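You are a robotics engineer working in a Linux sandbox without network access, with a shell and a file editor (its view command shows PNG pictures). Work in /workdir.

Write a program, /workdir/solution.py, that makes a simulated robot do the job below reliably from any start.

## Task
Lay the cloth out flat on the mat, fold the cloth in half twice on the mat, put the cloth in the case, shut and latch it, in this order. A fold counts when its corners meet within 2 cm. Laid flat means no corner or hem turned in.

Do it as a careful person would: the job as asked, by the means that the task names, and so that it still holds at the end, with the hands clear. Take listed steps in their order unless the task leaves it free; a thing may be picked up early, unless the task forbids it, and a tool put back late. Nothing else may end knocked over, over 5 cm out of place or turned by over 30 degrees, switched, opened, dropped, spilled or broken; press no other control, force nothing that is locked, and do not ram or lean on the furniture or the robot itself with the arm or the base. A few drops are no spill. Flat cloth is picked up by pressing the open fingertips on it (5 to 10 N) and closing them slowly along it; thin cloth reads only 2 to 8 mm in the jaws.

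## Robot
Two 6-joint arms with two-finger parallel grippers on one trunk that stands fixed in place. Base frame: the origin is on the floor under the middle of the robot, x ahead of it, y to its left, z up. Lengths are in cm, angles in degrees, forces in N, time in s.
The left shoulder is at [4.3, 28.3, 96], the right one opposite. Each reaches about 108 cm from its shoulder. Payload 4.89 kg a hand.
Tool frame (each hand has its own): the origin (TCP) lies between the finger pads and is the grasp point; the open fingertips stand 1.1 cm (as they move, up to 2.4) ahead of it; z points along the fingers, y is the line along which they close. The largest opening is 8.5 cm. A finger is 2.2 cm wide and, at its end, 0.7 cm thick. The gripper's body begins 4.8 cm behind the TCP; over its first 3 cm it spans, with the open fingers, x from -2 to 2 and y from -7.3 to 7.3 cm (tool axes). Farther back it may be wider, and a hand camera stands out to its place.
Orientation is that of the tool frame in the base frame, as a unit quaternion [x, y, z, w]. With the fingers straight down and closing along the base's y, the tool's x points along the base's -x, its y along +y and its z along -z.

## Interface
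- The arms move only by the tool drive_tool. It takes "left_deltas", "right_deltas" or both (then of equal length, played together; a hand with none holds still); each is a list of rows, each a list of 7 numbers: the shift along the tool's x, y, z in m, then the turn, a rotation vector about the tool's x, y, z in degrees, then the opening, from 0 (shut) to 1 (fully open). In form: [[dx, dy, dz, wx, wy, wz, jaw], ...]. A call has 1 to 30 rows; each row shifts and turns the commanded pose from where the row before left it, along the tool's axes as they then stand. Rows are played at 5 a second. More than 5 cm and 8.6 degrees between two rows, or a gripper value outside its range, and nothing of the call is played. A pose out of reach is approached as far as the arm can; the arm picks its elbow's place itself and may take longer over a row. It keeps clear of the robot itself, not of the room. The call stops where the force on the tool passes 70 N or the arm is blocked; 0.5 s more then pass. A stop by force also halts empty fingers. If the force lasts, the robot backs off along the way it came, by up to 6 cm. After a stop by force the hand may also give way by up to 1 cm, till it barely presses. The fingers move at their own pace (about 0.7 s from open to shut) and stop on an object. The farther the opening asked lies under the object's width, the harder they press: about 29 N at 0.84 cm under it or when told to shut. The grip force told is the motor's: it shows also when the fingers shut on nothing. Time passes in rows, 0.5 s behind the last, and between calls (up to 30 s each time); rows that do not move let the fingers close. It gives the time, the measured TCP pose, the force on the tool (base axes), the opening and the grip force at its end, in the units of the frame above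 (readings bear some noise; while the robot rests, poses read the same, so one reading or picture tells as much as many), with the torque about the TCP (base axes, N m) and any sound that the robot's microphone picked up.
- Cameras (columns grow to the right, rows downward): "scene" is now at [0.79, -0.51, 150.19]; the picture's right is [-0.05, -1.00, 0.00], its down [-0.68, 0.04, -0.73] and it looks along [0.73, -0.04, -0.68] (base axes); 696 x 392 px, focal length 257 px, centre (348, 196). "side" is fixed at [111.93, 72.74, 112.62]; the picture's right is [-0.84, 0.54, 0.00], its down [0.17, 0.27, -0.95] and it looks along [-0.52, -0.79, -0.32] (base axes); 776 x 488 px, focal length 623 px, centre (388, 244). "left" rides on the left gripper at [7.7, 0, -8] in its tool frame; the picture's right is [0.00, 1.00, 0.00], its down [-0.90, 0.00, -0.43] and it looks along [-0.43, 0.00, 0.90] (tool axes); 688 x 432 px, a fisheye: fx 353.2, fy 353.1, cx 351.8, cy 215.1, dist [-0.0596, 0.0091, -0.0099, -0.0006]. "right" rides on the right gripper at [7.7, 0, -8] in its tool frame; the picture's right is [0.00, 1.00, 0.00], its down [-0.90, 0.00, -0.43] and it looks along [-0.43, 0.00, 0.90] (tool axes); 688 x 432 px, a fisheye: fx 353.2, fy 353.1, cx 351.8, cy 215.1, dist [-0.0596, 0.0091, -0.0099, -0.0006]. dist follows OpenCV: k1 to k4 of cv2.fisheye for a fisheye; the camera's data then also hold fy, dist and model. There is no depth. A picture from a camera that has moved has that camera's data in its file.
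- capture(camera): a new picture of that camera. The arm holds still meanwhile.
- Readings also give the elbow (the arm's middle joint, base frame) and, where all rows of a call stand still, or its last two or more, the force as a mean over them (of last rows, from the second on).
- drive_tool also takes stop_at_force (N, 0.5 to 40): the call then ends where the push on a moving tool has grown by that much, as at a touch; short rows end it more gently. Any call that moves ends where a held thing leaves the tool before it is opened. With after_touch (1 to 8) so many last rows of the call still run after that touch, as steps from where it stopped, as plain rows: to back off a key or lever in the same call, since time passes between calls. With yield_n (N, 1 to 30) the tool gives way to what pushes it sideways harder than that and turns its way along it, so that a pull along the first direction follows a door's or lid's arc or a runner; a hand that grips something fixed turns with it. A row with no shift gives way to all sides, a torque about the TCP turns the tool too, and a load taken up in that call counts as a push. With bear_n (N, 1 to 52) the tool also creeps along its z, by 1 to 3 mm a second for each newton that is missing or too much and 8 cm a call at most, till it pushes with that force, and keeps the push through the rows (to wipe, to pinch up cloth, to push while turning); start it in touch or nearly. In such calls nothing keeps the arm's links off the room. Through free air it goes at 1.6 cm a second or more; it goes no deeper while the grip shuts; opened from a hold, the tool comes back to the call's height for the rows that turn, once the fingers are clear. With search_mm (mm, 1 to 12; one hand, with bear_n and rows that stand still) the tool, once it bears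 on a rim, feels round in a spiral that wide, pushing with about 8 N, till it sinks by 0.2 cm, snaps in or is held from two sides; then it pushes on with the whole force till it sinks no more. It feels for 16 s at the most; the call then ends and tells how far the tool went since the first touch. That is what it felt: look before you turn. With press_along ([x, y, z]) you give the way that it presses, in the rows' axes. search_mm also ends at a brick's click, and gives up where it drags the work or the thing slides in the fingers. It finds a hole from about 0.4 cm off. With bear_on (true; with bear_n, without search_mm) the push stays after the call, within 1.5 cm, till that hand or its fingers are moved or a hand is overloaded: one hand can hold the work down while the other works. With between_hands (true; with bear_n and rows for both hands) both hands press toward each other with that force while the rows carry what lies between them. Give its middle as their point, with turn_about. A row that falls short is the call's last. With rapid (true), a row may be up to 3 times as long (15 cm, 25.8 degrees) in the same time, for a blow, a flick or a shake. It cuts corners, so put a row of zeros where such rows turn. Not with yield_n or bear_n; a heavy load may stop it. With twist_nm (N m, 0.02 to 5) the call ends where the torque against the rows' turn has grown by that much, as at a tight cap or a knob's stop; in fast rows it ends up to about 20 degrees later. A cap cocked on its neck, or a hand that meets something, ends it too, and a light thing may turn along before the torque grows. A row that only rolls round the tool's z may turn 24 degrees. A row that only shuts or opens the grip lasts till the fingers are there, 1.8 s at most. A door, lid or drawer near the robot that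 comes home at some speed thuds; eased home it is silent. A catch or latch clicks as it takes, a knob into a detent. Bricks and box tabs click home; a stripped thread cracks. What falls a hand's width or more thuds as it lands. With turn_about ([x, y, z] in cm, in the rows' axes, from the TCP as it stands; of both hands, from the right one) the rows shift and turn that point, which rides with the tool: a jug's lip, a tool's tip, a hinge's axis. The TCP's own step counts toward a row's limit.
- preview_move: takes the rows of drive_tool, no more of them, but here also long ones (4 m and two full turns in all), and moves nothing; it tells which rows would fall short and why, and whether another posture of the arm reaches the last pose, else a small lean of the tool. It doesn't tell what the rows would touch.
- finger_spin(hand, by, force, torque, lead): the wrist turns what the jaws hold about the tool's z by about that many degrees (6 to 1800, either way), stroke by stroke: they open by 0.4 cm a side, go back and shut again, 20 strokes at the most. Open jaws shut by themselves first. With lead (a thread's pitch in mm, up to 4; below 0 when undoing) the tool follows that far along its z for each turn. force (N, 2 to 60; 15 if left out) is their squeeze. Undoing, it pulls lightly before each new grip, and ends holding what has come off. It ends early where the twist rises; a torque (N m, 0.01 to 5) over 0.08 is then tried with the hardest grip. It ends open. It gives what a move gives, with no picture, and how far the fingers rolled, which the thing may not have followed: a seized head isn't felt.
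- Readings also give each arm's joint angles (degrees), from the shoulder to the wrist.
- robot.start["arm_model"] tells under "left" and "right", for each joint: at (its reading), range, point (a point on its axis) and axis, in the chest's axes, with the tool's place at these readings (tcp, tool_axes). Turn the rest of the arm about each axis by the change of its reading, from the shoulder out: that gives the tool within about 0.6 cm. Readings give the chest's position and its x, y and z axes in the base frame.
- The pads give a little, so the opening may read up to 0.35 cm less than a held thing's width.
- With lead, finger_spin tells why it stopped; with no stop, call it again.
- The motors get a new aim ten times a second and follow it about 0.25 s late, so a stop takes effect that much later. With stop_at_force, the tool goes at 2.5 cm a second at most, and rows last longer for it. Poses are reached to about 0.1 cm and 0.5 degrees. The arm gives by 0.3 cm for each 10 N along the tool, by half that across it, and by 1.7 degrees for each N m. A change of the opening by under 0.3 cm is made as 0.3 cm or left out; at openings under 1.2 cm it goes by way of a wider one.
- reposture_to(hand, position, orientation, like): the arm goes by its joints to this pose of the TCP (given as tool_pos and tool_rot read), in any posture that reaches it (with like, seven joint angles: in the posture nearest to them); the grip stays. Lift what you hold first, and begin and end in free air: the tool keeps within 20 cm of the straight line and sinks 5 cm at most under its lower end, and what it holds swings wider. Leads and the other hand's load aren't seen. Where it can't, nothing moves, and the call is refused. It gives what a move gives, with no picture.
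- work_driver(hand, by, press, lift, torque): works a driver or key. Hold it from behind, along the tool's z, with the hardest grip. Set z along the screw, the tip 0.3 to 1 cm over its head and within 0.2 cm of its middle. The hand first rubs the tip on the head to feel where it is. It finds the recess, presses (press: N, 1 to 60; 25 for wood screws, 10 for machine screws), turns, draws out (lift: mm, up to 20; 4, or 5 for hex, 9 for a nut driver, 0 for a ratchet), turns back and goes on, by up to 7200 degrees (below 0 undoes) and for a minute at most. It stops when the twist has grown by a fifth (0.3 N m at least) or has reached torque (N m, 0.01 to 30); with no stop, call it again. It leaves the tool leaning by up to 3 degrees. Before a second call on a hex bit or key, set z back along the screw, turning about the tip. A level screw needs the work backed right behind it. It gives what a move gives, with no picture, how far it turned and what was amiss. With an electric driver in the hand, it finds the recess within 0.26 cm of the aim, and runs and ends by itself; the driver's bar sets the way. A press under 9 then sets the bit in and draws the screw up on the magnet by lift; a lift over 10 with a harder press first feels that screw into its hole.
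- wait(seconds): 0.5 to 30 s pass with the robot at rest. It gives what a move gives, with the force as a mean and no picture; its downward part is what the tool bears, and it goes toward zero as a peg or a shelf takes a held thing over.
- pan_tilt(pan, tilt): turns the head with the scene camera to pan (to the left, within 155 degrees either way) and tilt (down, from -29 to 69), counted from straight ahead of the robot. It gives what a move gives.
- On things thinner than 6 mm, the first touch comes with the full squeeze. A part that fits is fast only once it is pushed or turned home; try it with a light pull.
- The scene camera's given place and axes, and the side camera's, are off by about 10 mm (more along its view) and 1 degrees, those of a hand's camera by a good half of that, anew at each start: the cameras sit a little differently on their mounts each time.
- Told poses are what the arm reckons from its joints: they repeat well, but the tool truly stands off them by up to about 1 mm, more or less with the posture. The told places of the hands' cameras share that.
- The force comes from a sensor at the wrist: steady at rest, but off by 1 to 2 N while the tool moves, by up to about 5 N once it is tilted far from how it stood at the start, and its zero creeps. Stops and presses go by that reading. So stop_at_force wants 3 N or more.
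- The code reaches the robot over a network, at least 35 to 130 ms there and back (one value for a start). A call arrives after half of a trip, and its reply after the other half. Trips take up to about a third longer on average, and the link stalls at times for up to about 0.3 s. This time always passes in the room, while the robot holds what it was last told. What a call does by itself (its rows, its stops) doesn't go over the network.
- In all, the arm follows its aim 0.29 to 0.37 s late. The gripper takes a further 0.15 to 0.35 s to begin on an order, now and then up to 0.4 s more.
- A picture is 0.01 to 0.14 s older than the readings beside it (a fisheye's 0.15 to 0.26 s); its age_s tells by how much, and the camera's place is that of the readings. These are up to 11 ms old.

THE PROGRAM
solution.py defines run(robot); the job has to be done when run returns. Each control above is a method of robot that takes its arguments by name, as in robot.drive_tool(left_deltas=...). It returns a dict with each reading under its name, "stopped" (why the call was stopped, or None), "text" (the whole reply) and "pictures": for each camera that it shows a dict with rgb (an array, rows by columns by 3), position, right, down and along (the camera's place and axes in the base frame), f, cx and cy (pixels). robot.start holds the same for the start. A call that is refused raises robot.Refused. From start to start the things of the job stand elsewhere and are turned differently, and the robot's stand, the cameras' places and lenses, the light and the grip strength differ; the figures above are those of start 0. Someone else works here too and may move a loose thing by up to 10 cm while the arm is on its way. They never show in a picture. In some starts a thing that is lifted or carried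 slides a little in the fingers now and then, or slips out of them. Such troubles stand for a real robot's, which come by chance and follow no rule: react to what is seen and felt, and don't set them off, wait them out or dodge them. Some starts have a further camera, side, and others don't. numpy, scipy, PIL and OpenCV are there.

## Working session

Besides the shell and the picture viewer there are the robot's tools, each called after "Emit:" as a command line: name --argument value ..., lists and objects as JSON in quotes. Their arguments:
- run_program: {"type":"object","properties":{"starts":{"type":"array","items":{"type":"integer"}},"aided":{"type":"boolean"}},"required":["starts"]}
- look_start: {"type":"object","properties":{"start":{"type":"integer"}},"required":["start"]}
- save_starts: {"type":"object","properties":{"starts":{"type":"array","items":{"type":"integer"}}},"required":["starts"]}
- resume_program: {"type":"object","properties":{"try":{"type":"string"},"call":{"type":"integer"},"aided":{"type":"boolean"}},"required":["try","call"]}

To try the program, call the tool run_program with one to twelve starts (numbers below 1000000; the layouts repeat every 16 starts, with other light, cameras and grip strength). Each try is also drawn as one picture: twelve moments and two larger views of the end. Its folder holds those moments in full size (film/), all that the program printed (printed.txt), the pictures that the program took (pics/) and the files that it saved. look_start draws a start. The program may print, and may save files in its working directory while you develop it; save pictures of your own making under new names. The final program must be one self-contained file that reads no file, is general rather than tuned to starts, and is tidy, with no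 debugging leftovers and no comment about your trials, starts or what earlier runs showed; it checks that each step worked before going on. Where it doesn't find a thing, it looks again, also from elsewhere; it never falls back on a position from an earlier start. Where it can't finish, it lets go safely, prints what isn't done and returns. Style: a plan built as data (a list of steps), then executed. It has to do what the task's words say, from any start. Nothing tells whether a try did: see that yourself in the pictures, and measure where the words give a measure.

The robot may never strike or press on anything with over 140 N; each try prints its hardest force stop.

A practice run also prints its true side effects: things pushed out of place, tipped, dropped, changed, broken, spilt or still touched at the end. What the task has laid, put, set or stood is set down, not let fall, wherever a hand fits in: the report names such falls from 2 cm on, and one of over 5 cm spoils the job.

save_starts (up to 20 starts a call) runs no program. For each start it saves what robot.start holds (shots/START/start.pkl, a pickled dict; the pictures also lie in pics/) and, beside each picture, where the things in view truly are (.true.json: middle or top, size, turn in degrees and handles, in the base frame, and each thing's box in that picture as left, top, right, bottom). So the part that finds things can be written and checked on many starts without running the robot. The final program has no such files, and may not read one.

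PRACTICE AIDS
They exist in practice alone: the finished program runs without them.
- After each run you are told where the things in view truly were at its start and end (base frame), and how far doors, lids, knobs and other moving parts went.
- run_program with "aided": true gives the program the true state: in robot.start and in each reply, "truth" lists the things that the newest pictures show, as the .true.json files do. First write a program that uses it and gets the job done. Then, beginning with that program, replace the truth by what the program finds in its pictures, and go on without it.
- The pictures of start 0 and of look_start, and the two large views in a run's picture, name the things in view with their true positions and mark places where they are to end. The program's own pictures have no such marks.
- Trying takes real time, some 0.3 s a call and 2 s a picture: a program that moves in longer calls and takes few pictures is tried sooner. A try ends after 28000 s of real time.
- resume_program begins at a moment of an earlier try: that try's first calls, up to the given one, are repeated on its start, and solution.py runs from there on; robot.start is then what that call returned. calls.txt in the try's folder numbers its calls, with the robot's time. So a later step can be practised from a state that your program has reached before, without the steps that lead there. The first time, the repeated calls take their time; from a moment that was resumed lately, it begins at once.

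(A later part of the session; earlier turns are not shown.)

```bash
cd /workdir; ls dev; wc -l dev/p*.py dev/dbg.py; ls runs/035_start9; cat runs/035_start9/log.txt | head -150
```

```text
base.py
build.py
dbg.py
e30.py
mont.py
old
p1_geometry.py
p2_motion.py
p3_vision.py
p4_survey.py
p5_shape.py
p6_grips.py
p7_spread.py
p8_fold.py
p9_case.py
rows.py
x_common.py
  174 dev/p1_geometry.py
   90 dev/p2_motion.py
  315 dev/p3_vision.py
  117 dev/p4_survey.py
  153 dev/p5_shape.py
  183 dev/p6_grips.py
  122 dev/p7_spread.py
   99 dev/p8_fold.py
  224 dev/p9_case.py
   76 dev/dbg.py
 1553 total
calls.txt
d001_moved.jpg
d002_moved.jpg
d003_look.jpg
d004_photo.jpg
d005_look.jpg
d006_look.jpg
d007_close.jpg
d008_look.jpg
d009_close.jpg
d010_photo.jpg
d011_look.jpg
d012_close.jpg
film
film.png
log.txt
pics
printed.txt
solution.py
state_1_404.pkl
state_1_416.pkl
state_2_449.pkl
state_2_468.pkl
state_3_449.pkl
[404 0s] STEP make room on the mat
[405 712s]   drive  l [ 52.   36.  109.2  -0.1  -0.   -0.1] w8.53 F[-0.3  0.4 -1.1] | r [ 70.1 -14.8 112.1   0.2  -0.1  -0. ] w8.53 F[-0.4  0.1  0. ]  
[406 714s]   drive  l [ 52.   36.  109.2  -0.1  -0.1   0. ] w8.53 F[-0.1  0.4 -0.6] | r [ 79.3 -19.7 118.1 -25.5   5.4  -1.1] w8.53 F[-0.6  0.6 -0.3]  
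[408 714s]   view right 0
[409 718s]   drive  l [ 52.   36.  109.2  -0.1  -0.1   0. ] w8.53 F[-0.2  0.  -0.7] | r [ 79.2 -42.3 118.2  20.2   3.9   1.4] w8.53 F[ 0.5  1.  -0.1]  
[411 718s]   view right 1
[411 718s] case Case(centre=array([ 87.35, -32.31]), yaw=np.float64(74.13278883237173), z=np.float64(74.04001999974001), lid=112.0) 0.94 TRUE {'name': 'case', 'top': [87.2, -32.0, 74.4], 'size': [18.0, 18.0], 'yaw': 165.0} 112.0
[411 718s] carry options [np.float64(1.0), np.float64(3.8), np.float64(2.5)]
[412 725s]   drive  l [ 52.   36.  109.3  -0.1  -0.1   0. ] w8.53 F[-0.3  0.1 -0.5] | r [  78.2  -30.8   86.1 -105.9    0.1   -0.1] w5.00 F[-0.2  0.9  0.2]  
[414 725s]   view right 2
[414 725s] in place? 0.29 337
[414 725s]   saved d001_moved
[414 725s] TROUBLE the case has been moved
[415 727s]   drive  l [ 52.   36.  109.2  -0.1  -0.1   0. ] w8.53 F[-0.3  0.1 -0.4] | r [  78.2  -30.8   86.1 -105.9    0.1   -0.1] w5.04 F[-0.2  0.7  0.3]  
[416 729s]   drive  l [ 52.   36.  109.2  -0.1  -0.1   0. ] w8.53 F[-0.3  0.3 -0.4] | r [  78.2  -30.8  103.1 -105.9    0.1   -0.1] w5.04 F[ 0.3  0.9 -0.9]  
[416 729s] STEP make room on the mat
[417 733s]   drive  l [ 52.   36.  109.2  -0.1  -0.1   0. ] w8.53 F[ 0.   0.2 -0.5] | r [ 79.4 -19.6 118.2 -24.7   5.4  -1. ] w8.53 F[ 0.   0.4 -0.7]  
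[419 733s]   view right 3
[420 737s]   drive  l [ 52.   36.  109.3  -0.1  -0.1   0. ] w8.53 F[ 0.2  0.6 -0.5] | r [ 79.  -42.4 118.1  19.9   3.7   1.2] w8.53 F[-0.3  1.2 -0.3]  
[422 737s]   view right 4
[422 737s] case Case(centre=array([ 87.35, -32.32]), yaw=np.float64(74.16206832279056), z=np.float64(74.04001999974001), lid=112.0) 0.94 TRUE {'name': 'case', 'top': [87.2, -32.0, 74.4], 'size': [18.0, 18.0], 'yaw': 165.0, 'centre': [87.3, -31.6, 76.9], 'tilt': 0, 'foot_top_z': [74.0, 79.8]} 112.0
[422 737s] carry options [np.float64(1.0), np.float64(3.8), np.float64(2.5)]
[423 744s]   drive  l [ 52.   36.  109.2  -0.1  -0.1   0. ] w8.53 F[ 0.3  0.7 -0.4] | r [  78.2  -30.7   86.1 -105.7   -0.1    0.1] w5.04 F[0.1 0.7 0.3]  
[425 744s]   view right 5
[425 744s] in place? 0.29 338
[425 744s]   saved d002_moved
[425 744s] TROUBLE the case has been moved
[426 746s]   drive  l [ 52.   36.  109.2  -0.1  -0.1   0. ] w8.53 F[ 0.2  0.6 -0.4] | r [  78.3  -30.7   86.1 -105.7   -0.     0.3] w5.04 F[0.1 0.9 0.2]  
[427 748s]   drive  l [ 52.   36.  109.2  -0.1  -0.1   0. ] w8.53 F[ 0.3  0.7 -0.3] | r [  78.2  -30.7  103.1 -105.7    0.     0.2] w5.04 F[-0.4  0.5  0. ]  
[428 752s]   drive  l [ 70.6  11.1 110.1  -0.1  -0.1   0. ] w8.53 F[-0.5  0.4  0.3] | r [ 70.6 -14.9 110.1  -0.2   0.2  -0.1] w8.53 F[-0.2  0.  -0.6]  
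[430 752s]   view left 6
[431 752s]   view right 7
[431 752s] TRUE cloth look [[88.1, -16.2, 74.3], [62.5, -14.2, 76.5], [61.9, 12.3, 75.0], [89.4, 10.7, 74.3]] top 76.5 d01,12,23,30,02,13=[25.8 26.5 27.6 26.9 38.7 36.7] open 1.00
[431 752s] area 760
[431 752s]   saved d003_look
[432 758s]   drive  l [ 63.1   9.3  84.1 -90.3   3.4   0.2] w7.04 F[-0.7  0.5  0. ] | r [ 62.5 -12.   84.2  89.4   3.1   0.1] w7.04 F[-0.1  1.2  0. ]  
[434 758s]   view left 8
[435 758s]   view right 9
[435 758s]   edge left [61.9  9.3] -0.1
[435 758s]   edge right [ 61.5 -12. ] -0.52
[436 762s]   drive  l [ 62.9   9.3  74.8 -90.8   3.2   0.1] w3.72 F[-0.9  0.4  0. ] | r [ 62.2 -12.   74.8  89.3   3.6  -0.3] w3.72 F[-0.2  0.5  0.3]  
[437 764s]   drive {'bear_n': 10} l [ 63.1   9.3  73.9 -90.8   3.7   0.1] w3.76 F[-1.3  0.9  6. ] | r [ 62.4 -12.   73.9  89.3   3.6  -0.3] w3.76 F[-1.2 -0.4  6.5]  
[437 764s]   landed [(np.float64(-0.16), [0.04, -0.18, -0.01]), (np.float64(-0.15), [0.0, -0.08, -0.02])]
[438 767s]   drive {'bear_n': 10} l [ 63.9   9.3  74.1 -90.6  10.3  -0.5] w0.68 F[-21.6   1.6   7.6] | r [ 63.8 -11.9  74.2  88.9  11.2   0.1] w0.16 F[-5.5  3.3  9.7]  
[439 769s]   drive  l [ 64.5   9.3  75.5 -91.1  11.4  -0.4] w0.16 F[-0.4 -0.2  0. ] | r [ 63.9 -12.   75.3  88.9  11.1  -0. ] w0.16 F[-0.8  0.4 -0.5]  
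[439 769s] GRIP [('left', 1, 3.7, array([64.8,  9.3]), 0.16, True), ('right', 1, 3.7, array([ 64., -12.]), 0.16, True)]
[440 773s]   drive  l [ 95.3  10.6 100.6 -90.1  20.5  -2.1] w0.16 F[-0.2  0.1  0.2] | r [ 95.2 -10.8 100.7  90.   21.    1.8] w0.16 F[-0.6  0.2 -1.2]  
[442 773s]   saved d004_photo
[443 780s]   drive  l [ 68.3  10.7  75.5 -90.2  47.9  -0.2] w0.16 F[0.3 0.7 1.7] | r [ 68.1 -10.7  75.6  89.9  47.8   0. ] w0.16 F[-0.2 -0.4 -2. ]  
[444 781s]   drive  l [ 68.3  10.7  75.5 -90.2  47.9  -0.2] w1.56 F[0.1 0.7 1.6] | r [ 68.1 -10.7  75.6  89.9  47.8   0. ] w1.56 F[-0.1 -0.3 -1.9]  
[445 784s]   drive  l [ 63.3  10.7  80.5 -90.2  47.9  -0.2] w1.56 F[0.3 0.  1.2] | r [ 63.1 -10.7  80.6  89.9  47.8   0. ] w1.56 F[-1.1  0.2 -2. ]  
[446 790s]   drive  l [ 72.9  13.  110.1   0.3   0.1   0. ] w8.48 F[-0.4  0.1  0.2] | r [ 73.  -13.1 110.2  -0.2   0.1  -0.1] w8.48 F[-0.6  1.  -0.3]  
[448 790s]   view left 10
[449 790s]   view right 11
[449 790s] TRUE cloth look [[91.7, -16.0, 74.4], [65.4, -12.8, 75.8], [66.8, 13.5, 74.9], [94.1, 10.9, 74.3]] top 75.8 d01,12,23,30,02,13=[26.5 26.4 27.4 27.  38.6 37.3] open 0.99
[449 790s] area 747
[449 790s]   saved d005_look
[449 790s] STEP lay the cloth out flat
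[449 790s] flat? [27.38 27.25 26.93 27.31] [39.06 37.92] gaps [0.04 0.46 0.56 0.47] hem 0.57 over -1.5
[449 790s] STEP fold the cloth once
[449 790s] flat? [27.38 27.25 26.93 27.31] [39.06 37.92] gaps [0.04 0.46 0.56 0.47] hem 0.57 over -1.5
[450 796s]   drive  l [ 80.5  10.6  83.6 -94.   -0.2   0.3] w7.00 F[-0.5  0.1  0. ] | r [ 78.9 -13.2  83.7  86.    0.1  -0.2] w7.00 F[-0.2  0.4 -0.1]  
[452 796s]   view left 12
[453 796s]   view right 13
[453 796s]   edge left [80.7 12.3] -0.1
[453 796s]   edge right [ 78.8 -14.9] -0.1
[454 799s]   drive  l [ 80.6  10.7  74.3 -94.    0.1  -0.2] w5.60 F[0.2 0.1 0. ] | r [ 78.8 -13.3  74.2  86.   -0.2   0.2] w5.60 F[-0.6  0.7  0.5]  
[455 801s]   drive {'bear_n': 10} l [ 80.6  10.7  73.8 -94.   -0.   -0.2] w5.64 F[-2.   0.7  7.8] | r [ 78.8 -13.3  73.8  86.   -0.1   0.2] w5.64 F[-1.7  0.   7.9]  
[455 801s]   landed [(np.float64(0.19), [0.06, 0.09, -0.01]), (np.float64(0.19), [-0.12, 0.04, 0.0])]
[456 811s]   drive {'bear_n': 10} l [ 80.5  10.6  74.2 -94.5   0.2  -0.1] w0.60 F[-6.   1.6 10.8] | r [ 79.  -13.4  74.4  86.1   0.4  -0.1] w0.80 F[-0.4 -0.2 10. ]  
[457 813s]   drive  l [ 80.5  10.6  75.2 -94.5   0.2  -0.1] w0.20 F[-1.1  0.3 -0.8] | r [ 78.9 -13.3  75.3  86.1  -0.   -0.2] w0.16 F[-0.3  0.6 -0.5]  
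[457 813s] GRIP [('left', 0, 5.6, array([80.6, 10.7]), 0.2, True), ('right', 0, 5.6, array([ 78.9, -13.3]), 0.16, True)]
[457 813s] TRUE cloth pinched [[88.8, -16.4, 74.4], [66.9, -12.4, 75.9], [71.1, 14.3, 74.9], [92.0, 11.0, 74.3]] top 76.8 d01,12,23,30,02,13=[22.3 27.  21.2 27.6 35.4 34.4] open 0.84
[458 816s]   drive  l [ 80.5  10.6  87.  -94.5   0.2  -0.1] w0.20 F[-0.5  0.1 -0.4] | r [ 78.9 -13.3  87.1  86.1  -0.   -0.2] w0.16 F[-1.1  0.7 -0.6]  
[459 817s]   drive  l [ 82.4  10.4  86.9 -89.8  -0.4  -0.1] w0.20 F[-0.8 -0.5  0.1] | r [ 82.4 -13.5  87.1  89.6  -0.   -0.2] w0.16 F[-0.4  0.8 -0.4]  
[461 822s]   drive  l [ 67.6  10.5  75.3 -89.6  45.1   0.3] w0.20 F[0.2 0.  1.9] | r [ 67.5 -13.5  75.4  90.2  44.6   0.6] w0.16 F[ 0.  -0.2 -1.3]  
[462 823s]   drive  l [ 67.6  10.5  75.3 -89.6  45.1   0.3] w1.59 F[0.4 0.1 1.9] | r [ 67.5 -13.5  75.4  90.2  44.7   0.6] w1.56 F[-0.3 -0.4 -1.5]  
[463 826s]   drive  l [ 62.6  10.5  80.3 -89.6  45.1   0.3] w1.59 F[1.  0.2 1.1] | r [ 62.5 -13.5  80.3  90.2  44.7   0.6] w1.56 F[-0.8 -0.5 -2.2]  
[464 832s]   drive  l [ 67.5  11.3 110.1  -0.3   0.    0.3] w8.53 F[-0.5  0.7 -0.4] | r [ 67.6 -14.6 110.2  -0.1   0.1  -0.1] w8.53 F[-0.7  1.2 -0.9]  
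[466 832s]   view left 14
[467 832s]   view right 15
[467 832s] TRUE cloth look [[78.0, -15.7, 75.1], [77.5, -13.0, 74.4], [78.8, 13.9, 74.3], [79.5, 11.2, 74.4]] top 76.1 d01,12,23,30,02,13=[ 2.8 26.9  2.8 27.  29.6 24.3] open 0.51
[467 832s] area 374
[467 832s]   saved d006_look
[467 832s] folded? 1 [ 0.3   2.26 -1.37  0.52] gaps [0.38 1.56 1.33 0.52] out 1.03
[467 832s] TROUBLE the first fold is not true
[468 834s]   drive  l [ 67.5  11.3 110.1  -0.3   0.    0.3] w8.53 F[-0.5  0.6 -0.3] | r [ 67.6 -14.6 110.2   0.    0.1  -0.1] w8.53 F[-1.1  1.  -0.9]  
[468 834s] STEP lay the cloth out flat
[468 834s] flat? [13.91 29.48 12.24 27.74] [30.46 32.39] gaps [0.38 1.56 1.33 0.52] hem 1.18 over -1.5
[469 837s]   drive  l [ 67.5  11.3 110.1  -0.3   0.    0.3] w8.53 F[-0.4  0.6 -0.4] | r [ 51.9 -36.  109.1  -0.    0.1   0. ] w8.53 F[-0.7  1.   0.4]  
[470 842s]   drive  l [ 76.9 -13.6  83.9 -58.1   1.5  -1.2] w7.04 F[ 0.1 -0.2  0.1] | r [ 51.9 -35.9 109.1   0.    0.1  -0.1] w8.53 F[-0.4  1.5  0.1]  
[472 842s]   view left 16
[472 842s]   saved d007_close
[473 844s]   drive  l [ 76.6 -13.6  74.6 -58.2  -0.1  -0.1] w3.84 F[-0.1  0.6  0.4] | r [ 51.9 -35.9 109.1   0.    0.1  -0.1] w8.53 F[-0.5  1.3 -0.2]  
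[474 846s]   drive {'bear_n': 10} l [ 76.7 -13.6  74.2 -58.    0.3  -0. ] w3.88 F[-1.5  1.4  7.6] | r [ 51.9 -35.9 109.1   0.    0.1  -0.1] w8.53 F[-0.3  1.4 -0.2]  
[474 846s]   landed [(np.float64(0.23), [0.13, -0.06, 0.03])]
[475 851s]   drive {'bear_n': 10} l [ 76.7 -13.6  74.3 -57.8   0.1   0.1] w0.20 F[-0.6  1.  10.2] | r [ 51.9 -35.9 109.1   0.    0.1  -0.1] w8.53 F[-0.5  1.6 -0.2]  
[476 852s]   drive  l [ 76.7 -13.6  75.2 -57.9   0.1   0.1] w0.20 F[-0.7 -0.5 -0.5] | r [ 51.9 -35.9 109.1   0.    0.1  -0.1] w8.53 F[-0.2  1.5 -0.4]  
[476 852s] GRIP [('left', 0, 3.78, array([ 76.7, -13.6]), 0.2, True)]
[477 856s]   drive  l [ 74.2  -4.9 111.1 -89.8   5.4  -4.3] w0.20 F[-0.4 -0.1 -0.4] | r [ 51.9 -35.9 109.1   0.    0.1  -0.1] w8.53 F[-0.3  1.  -0.2]  
[479 862s]   drive  l [ 74.1  31.1  75.7 -90.2   0.    0.2] w0.20 F[-0.8 -0.8  0.2] | r [ 51.9 -35.9 109.1   0.    0.1  -0.1] w8.53 F[-0.7  1.   0.2]  
[480 865s]   drive  l [ 74.1  31.1  75.7 -90.2   0.    0.2] w0.20 F[-0.7 -0.8  0. ] | r [ 69.1  -9.  110.2   0.   -0.1   0.1] w8.53 F[-0.3  0.3 -0.1]  
[482 865s]   view right 17
[483 868s]   drive  l [ 74.1  31.1  75.7 -90.2   0.    0.2] w0.20 F[-0.6 -1.   0.1] | r [ 67.2   2.9 110.2   0.   -0.1   0.1] w8.53 F[-0.5  1.   0. ]  
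[485 868s]   view right 18
[485 868s] TRUE cloth look [[74.1, 28.7, 77.1], [66.3, 16.9, 74.3], [84.9, 3.6, 74.3], [69.8, 11.9, 74.3]] top 77.1 d01,12,23,30,02,13=[14.4 22.9 17.2 17.6 27.5  6.1] open 0.53
[485 868s] area 398
[485 868s]   saved d008_look
[485 868s] LENGTH 29.5
[486 872s]   drive  l [ 74.1  31.1  75.7 -90.2   0.    0.2] w0.20 F[-0.7 -1.2 -0.2] | r [85.1  4.8 84.2 13.   3.7  5.8] w7.00 F[-0.2  0.3  0.3]  
[488 872s]   view right 19
[488 872s]   saved d009_close
[489 875s]   drive  l [ 74.1  31.1  75.7 -90.2   0.    0.2] w0.20 F[-0.8 -1.1  0. ] | r [84.7  4.7 74.8 13.2  0.8  4.8] w3.72 F[ 0.3 -0.2  0.1]  
[490 877s]   drive {'bear_n': 10} l [ 74.1  31.1  75.7 -90.2   0.    0.2] w0.20 F[-0.6 -1.1 -0.1] | r [84.7  4.8 74.2 13.2  0.8  4.5] w3.72 F[-1.7 -1.2  6.7]  
[490 877s]   landed [(np.float64(0.06), [-0.21, 0.07, -0.04])]
[491 881s]   drive {'bear_n': 10} l [ 74.1  31.1  75.7 -90.2   0.    0.2] w0.20 F[-0.7 -1.  -0.3] | r [84.4  6.3 74.3 13.6 -1.5 11.8] w0.16 F[ 0.8 -6.7  8.1]  
[492 882s]   drive  l [ 74.1  31.1  75.7 -90.2   0.    0.2] w0.20 F[-0.8 -1.2 -0.3] | r [84.3  6.5 75.3 13.6 -1.5 11.8] w0.16 F[ 1.1 -0.2 -0.5]  
[492 882s] GRIP [('right', 1.3, 3.7, array([84.3,  6.5]), 0.16, True)]
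[493 886s]   drive  l [ 61.   13.3  98.5 -90.2   0.    0.2] w0.20 F[-0.2 -0.4 -0.1] | r [ 61.  -13.3  98.4  89.7  -0.1   0.1] w0.16 F[-0.5  0.7 -0.2]  
[494 888s]   drive {'stop_at_force': 3.0} l [ 61.   15.3  98.5 -90.2   0.    0.2] w0.20 F[-0.1 -0.6 -0.6] | r [ 61.  -15.3  98.5  89.7  -0.2   0.1] w0.16 F[ 0.   2.6 -0.5]  
[494 888s] STRETCHED 30.6 0.2 0.16
[495 888s]   saved d010_photo
[496 893s]   drive  l [ 88.9  15.   75.7 -90.2  -0.1   0.1] w0.20 F[-0.3 -0.2  0. ] | r [ 88.8 -15.   75.7  90.2   0.1   0.1] w0.16 F[-0.4  1.2  0.1]  
[497 895s]   drive  l [ 88.9  14.9  75.8 -90.2   0.    0.2] w3.00 F[-0.1  0.1 -0.1] | r [ 88.8 -15.   75.7  90.    0.1   0.1] w0.16 F[-0.7  0.7  0. ]  
[498 897s]   drive  l [ 88.9  15.   82.7 -90.2   0.    0.2] w3.00 F[-0.4  0.1 -0.1] | r [ 88.8 -15.   75.7  90.    0.1   0.1] w0.16 F[-0.8  0.4 -0.2]  
[499 902s]   drive  l [ 73.9  15.1 110.1   0.1   0.   -0.3] w8.53 F[0.2 0.  0.3] | r [ 88.8 -15.   75.7  90.    0.1   0.1] w0.16 F[-0.5  1.2  0.1]  
[501 902s]   view left 20
[502 905s]   drive  l [ 72.    3.  110.1   0.1   0.1   0.2] w8.53 F[-0.6  0.2 -0.3] | r [ 88.8 -15.1  75.7  90.    0.1   0.1] w0.16 F[-0.4  1.1  0.2]  
[504 905s]   view left 21
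[504 905s] TRUE cloth look [[87.4, 11.8, 77.7], [74.7, 2.5, 74.3], [88.9, -15.1, 75.7], [72.7, 3.1, 74.3]] top 77.7 d01,12,23,30,02,13=[16.1 22.7 24.4 17.4 27.   2.1] open 0.44
[504 905s] area 330
[504 905s]   saved d011_look
[505 909s]   drive  l [76.2  2.4 83.8 -5.2 -0.1 -0.1] w7.00 F[-0.2 -0.3 -0.1] | r [ 88.8 -15.   75.7  90.    0.1   0.1] w0.16 F[-0.4  1.3  0.3]  
[507 909s]   view left 22
[507 909s]   saved d012_close
[508 912s]   drive  l [76.1  2.9 74.5 -5.2 -0.1 -0.1] w4.52 F[-0.7  0.4  0.6] | r [ 88.8 -15.   75.7  90.    0.1   0.1] w0.16 F[-0.6  1.3  0.4]  
[509 914s]   drive {'bear_n': 10} l [76.1  2.9 74.1 -5.2  0.   0. ] w4.56 F[-3.2  0.8  8.2] | r [ 88.8 -15.   75.7  90.    0.1   0.1] w0.16 F[-0.6  1.3  0.4]  
[509 914s]   landed [(np.float64(0.24), [0.12, -0.03, 0.01])]
[510 920s]   drive {'bear_n': 10} l [76.2  2.9 74.3 -5.5  0.3 -0.2] w0.12 F[-0.8 -1.  11.2] | r [ 88.8 -15.   75.7  90.    0.1   0.1] w0.16 F[-1.2  1.5  0.4]  
[511 921s]   drive  l [76.1  2.9 75.3 -5.5  0.3 -0.2] w0.12 F[ 0.  -0.4  0. ] | r [ 88.8 -15.   75.7  90.    0.1   0.1] w0.16 F[-0.8  1.4  0.7]  
[511 921s] GRIP [('left', 0, 4.455, array([76.1,  2.9]), 0.12, True)]
[512 926s]   drive  l [ 61.1  10.6 101.5 -90.1  -0.1  -0.1] w0.00 F[-0.1  0.6  0.5] | r [ 61.1 -10.5 101.4  90.    0.1   0.1] w0.16 F[ 0.3  0.1 -0.2] stopped in row 18 (left hand): the held thing left the tool; the commanded pose is now the 
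[512 926s] TROUBLE the left hand did not get through (stopped in row 18 (left hand): the held thing left the tool; the commanded pose is now the measured one)
[513 932s]   drive {'stop_at_force': 6.0} l [ 61.1  10.6 101.5 -90.1  -0.1  -0.1] w0.00 F[-0.2  0.5  0.4] | r [ 61.1 -10.5  87.1  90.    0.1   0.1] w0.16 F[-0.4  0.9  0.1]  
[514 937s]   drive {'stop_at_force': 6.0} l [ 61.1  10.6 101.5 -90.1  -0.1  -0.1] w0.00 F[-0.1  0.6  0.2] | r [ 61.1 -10.5  76.8  90.    0.    0.2] w0.16 F[-0.3  1.  -0.3]  
[515 939s]   drive  l [ 61.1  10.6 101.5 -90.1  -0.1  -0.1] w3.00 F[-0.   0.6  0.3] | r [ 61.1 -10.5  76.8  90.    0.    0.2] w2.96 F[-0.4  0.7 -0. ]  
[516 942s]   drive  l [ 61.2  10.6 103.2 -90.1  -0.1  -0.1] w3.00 F[-0.6  0.4 -0.6] | r [ 61.1 -10.5 103.2  90.    0.1   0.1] w2.96 F[-0.6  0.1 -0.4]  
```

```bash
cd /workdir/dev; cat p1_geometry.py p2_motion.py
```

```text
"""Spread a cloth on the mat, fold it twice, put it in the case, shut and latch the case.

Lengths are in cm and angles in degrees, in the robot's base frame.  A hand's pose is the
vector (x, y, z, yaw, lean_x, lean_y): the place of the shut fingertips, the heading of the
hand camera (the fingers close across it), and how far the fingers lean from straight down.
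"""
from dataclasses import dataclass, replace

import cv2
import numpy as np
from scipy.optimize import least_squares
from scipy.spatial.transform import Rotation

HANDS = ("left", "right")
SIDE = {"left": 1, "right": -1}
OTHER = {"left": "right", "right": "left"}
FULL_OPENING = 8.5
FINGER = 0.7                   # a fingertip's thickness
TIP = 2.5                      # shut fingertips ahead of the TCP
ROW_TIME = 0.2
TABLE_GUESS = 74.0             # only for the first look; the height is then felt


class Trouble(Exception):
    """A step did not come out as it should, and has to be tried again."""


class Rumpled(Trouble):
    """The cloth has lost its shape, and has to be laid out anew."""


# ---------------------------------------------------------------- geometry

def unit(vector):
    vector = np.asarray(vector, float)
    return vector / max(np.linalg.norm(vector), 1e-9)


def heading(angle):
    return np.array([np.cos(np.radians(angle)), np.sin(np.radians(angle))])


def bearing(vector):
    return float(np.degrees(np.arctan2(vector[1], vector[0])))


def wrap(angle, period=360.0):
    return (angle + period / 2) % period - period / 2


def across(vector):
    """The vector turned a quarter turn to the left."""
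    return np.array([-vector[1], vector[0]])


def distance(a, b):
    return float(np.linalg.norm(np.asarray(a) - np.asarray(b)))


def pose(xy, z, yaw=0.0, lean=(0.0, 0.0)):
    return np.array([xy[0], xy[1], z, yaw, lean[0], lean[1]], float)


def shifted(hand_pose, x=0.0, y=0.0, z=0.0):
    return hand_pose + np.array([x, y, z, 0, 0, 0])


def at_height(hand_pose, z):
    return shifted(hand_pose, z=z - hand_pose[2])


def tip_retreat(opening):
    """How far the open fingertips stand behind the shut ones."""
    return 1.4 * (opening / FULL_OPENING) ** 2.3


def lean_matrix(lean):
    return Rotation.from_rotvec([lean[1], -lean[0], 0], degrees=True).as_matrix()


def tool_frame(hand_pose):
    """TCP and tool axes of a pose."""
    c, s = heading(hand_pose[3])
    axes = lean_matrix(hand_pose[4:]) @ np.array([[-c, -s, 0], [-s, c, 0], [0, 0, -1]])
    return hand_pose[:3] - TIP * axes[:, 2], axes


def pose_of(tcp, axes):
    along = axes[:, 2]
    lean = unit(along[:2]) * np.degrees(np.arccos(np.clip(-along[2], -1, 1)))
    upright = lean_matrix(lean).T @ axes
    tip = tcp + TIP * along
    return pose(tip, tip[2], bearing(-upright[:, 0]), lean)


def segment_distances(points, a, b):
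    share = np.clip((points - a) @ (b - a) / max((b - a) @ (b - a), 1e-9), 0, 1)
    return np.linalg.norm(points - a - share[:, None] * (b - a), axis=1)


def outside_hull(points, corners):
    """How far each point lies outside the corners' convex hull (negative inside)."""
    hull = corners[cv2.convexHull(corners.astype(np.float32), returnPoints=False)[:, 0]]
    edges = np.roll(hull, -1, axis=0) - hull
    normals = np.column_stack([edges[:, 1], -edges[:, 0]])
    normals /= np.maximum(np.linalg.norm(normals, axis=1, keepdims=True), 1e-9)
    return (points @ normals.T - (hull * normals).sum(axis=1)).max(axis=1)


class Arm:
    """Reach and bulk of one arm, worked out from the robot's own model."""

    def __init__(self, hand, start):
        model = start["arm_model"][hand]
        point, axis = np.array(model["point"]), np.array(model["axis"])
        self.side = SIDE[hand]
        self.base = point[0] + start["chest position"]
        self.upper = np.linalg.norm(np.cross(point[3] - point[1], axis[1]))
        self.fore = np.linalg.norm(np.cross(point[4] - point[3], axis[1]))
        self.offset = abs((point[5] - point[0]) @ axis[1])
        self.wrist = abs((point[6] - point[5]) @ axis[5])
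        self.tool = abs((model["tcp"] - point[5]) @ axis[6])

    def joints(self, hand_pose):
        """The arm's heading, and the crossing points of its last three axes."""
        tcp, axes = tool_frame(hand_pose)
        last = tcp - self.tool * axes[:, 2]
        out = (last - self.base)[:2]
        turn = bearing(out) + self.side * np.degrees(np.arcsin(self.offset / np.linalg.norm(out)))
        lateral = np.append(across(heading(turn)), 0)
        middle = last - self.wrist * unit(np.cross(axes[:, 2], lateral))
        return turn, middle + self.side * self.offset * lateral, middle, last

    def slack(self, hand_pose):
        """How much farther the arm could stretch."""
        return self.upper + self.fore - distance(self.joints(hand_pose)[1], self.base)

    def can_roll(self, hand_pose):
        return abs(hand_pose[3] - self.joints(hand_pose)[0]) < 160 and abs(hand_pose[3]) < 176

    def can_follow(self, route):
        return all(self.slack(step) > 2.0 and self.can_roll(step) for step in route)

    def within_reach(self, hand_pose, way=None):
        """The pose, leant just enough to be reached: outward, or along the given way."""
        outward = unit(hand_pose[:2] - self.base[:2])
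        way = outward if way is None else way * np.sign(way @ outward or 1)
        leant = hand_pose.copy()
        for _ in range(55):
            if self.slack(leant) > 2.0:
                break
            leant[4:] += way
        return leant

    def clearance(self, hand_pose, points):
        """Least gap between the points and the arm, from the elbow to the gripper's body."""
        turn, first, middle, last = self.joints(hand_pose)
        tcp, axes = tool_frame(hand_pose)
        span = min(distance(first, self.base), self.upper + self.fore - 0.01)
        line = unit(first - self.base)
        part = (span ** 2 + self.upper ** 2 - self.fore ** 2) / (2 * span)
        upward = unit(np.array([0, 0, 1]) - line[2] * line)
        elbow = self.base + part * line + np.sqrt(self.upper ** 2 - part ** 2) * upward
        capsules = [
            (elbow, first, 4.5),
            (first + 2.5 * unit(first - middle), middle, 4.3),
            (middle + 2.5 * unit(middle - last), last, 4.3),
            (last - 2.5 * axes[:, 2], tcp - 12 * axes[:, 2], 4.3),
            (tcp + axes @ (0, -4, -7.5), tcp + axes @ (0, 4, -7.5), 2.8),
            (tcp + axes @ (4, 0, -12), tcp + axes @ (8.5, 0, -9.5), 2.8),
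        ]
        return min(segment_distances(points, a, b).min() - radius for a, b, radius in capsules)


# ---------------------------------------------------------------- motion

class Hands:
    """Both hands: their latest readings and their moves."""

    def __init__(self, robot):
        self.robot = robot
        self.reading = robot.start
        self.arm = {hand: Arm(hand, robot.start) for hand in HANDS}
        self.opening = {hand: min(self.width(hand), FULL_OPENING) for hand in HANDS}
        self.empty = dict.fromkeys(HANDS, 0.0)     # what the jaws read when shut on nothing

    def frame(self, hand):
        return (np.array(self.reading[hand + "_tool_pos"], float),
                Rotation.from_quat(self.reading[hand + "_tool_rot"]).as_matrix())

    def pose(self, hand):
        return pose_of(*self.frame(hand))

    def width(self, hand):
        return self.reading[hand + "_width"]

    def force(self, hand):
        return np.array(self.reading.get(hand + "_mean force", self.reading[hand + "_ft_force"]))

    def holds(self, hand):
        return self.opening[hand] == 0 and self.width(hand) > self.empty[hand] + 0.055

    def heard(self, sound):
        return any(line.startswith("heard") and sound in line for line in self.reading["text"].splitlines())

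    def wait(self, seconds=0.5):
        self.reading = self.robot.wait(seconds=seconds)

    def play(self, tracks, openings=None, **options):
        """Drive the hands through equally long lists of poses; tell why that stopped, if it did."""
        rows = {}
        for hand, track in tracks.items():
            widths = np.broadcast_to((openings or self.opening).get(hand, self.opening[hand]), len(track))
            tcp, axes = self.frame(hand)
            rows[hand] = []
            for step, width in zip(track, widths):
                new_tcp, new_axes = tool_frame(step)
                turn = Rotation.from_matrix(axes.T @ new_axes).as_rotvec(degrees=True)
                row = [*(axes.T @ (new_tcp - tcp) / 100), *turn, width / FULL_OPENING]
                rows[hand].append([float(value) for value in row])
                tcp, axes = new_tcp, new_axes
            self.opening[hand] = float(widths[-1])
        for first in range(0, len(track), 30):
            deltas = {hand + "_deltas": part[first:first + 30] for hand, part in rows.items()}
            self.reading = self.robot.drive_tool(**deltas, **options)
            DBG.drive(self, options)  #DBG
            if self.reading["stopped"]:
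                return self.reading["stopped"]
        return None

    def trace(self, routes, speed=18.0, openings=None, **options):
        """Move smoothly from where the hands are through their routes (as many poses each)."""
        knots = {hand: np.array([self.pose(hand), *route]) for hand, route in routes.items()}
        legs = 1e-3
        for route in knots.values():
            steps = np.diff(route, axis=0)
            turn = np.abs(steps[:, 3]) + np.linalg.norm(steps[:, 4:], axis=1)
            legs = np.maximum(legs, np.maximum(np.linalg.norm(steps[:, :3], axis=1) / speed, turn / 36))
        times = np.concatenate([[0], np.cumsum(legs)])
        count = int(np.ceil(times[-1] / ROW_TIME))
        pace = np.array([0.35, 0.7] + [1] * (count - 2) + [0.7, 0.35] if count > 2 else [1] * count)
        moments = np.cumsum(pace) / pace.sum() * times[-1]
        tracks = {hand: np.column_stack([np.interp(moments, times, column) for column in route.T])
                  for hand, route in knots.items()}
        return self.play(tracks, openings, **options)

    def go(self, routes, speed=18.0, openings=None):
        """Move through free air, leaning where the reach needs it, and make sure of arriving."""
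        routes = {hand: [self.arm[hand].within_reach(step) for step in np.atleast_2d(route)]
                  for hand, route in routes.items()}
        stopped = self.trace(routes, speed, openings)
        for hand, route in routes.items():
            if stopped or distance(self.pose(hand)[:3], route[-1][:3]) > 1.5:
                raise Trouble(f"the {hand} hand did not get through ({stopped or 'fell short'})")

    def set_opening(self, openings):
        self.play({hand: [self.pose(hand)] for hand in openings}, openings)

    def touch(self, targets, force=4.0):
        """Creep toward the targets until something is felt; tell whether it was."""
        routes = {hand: [target] for hand, target in targets.items()}
        return self.trace(routes, speed=2.5, stop_at_force=force) is not None
```

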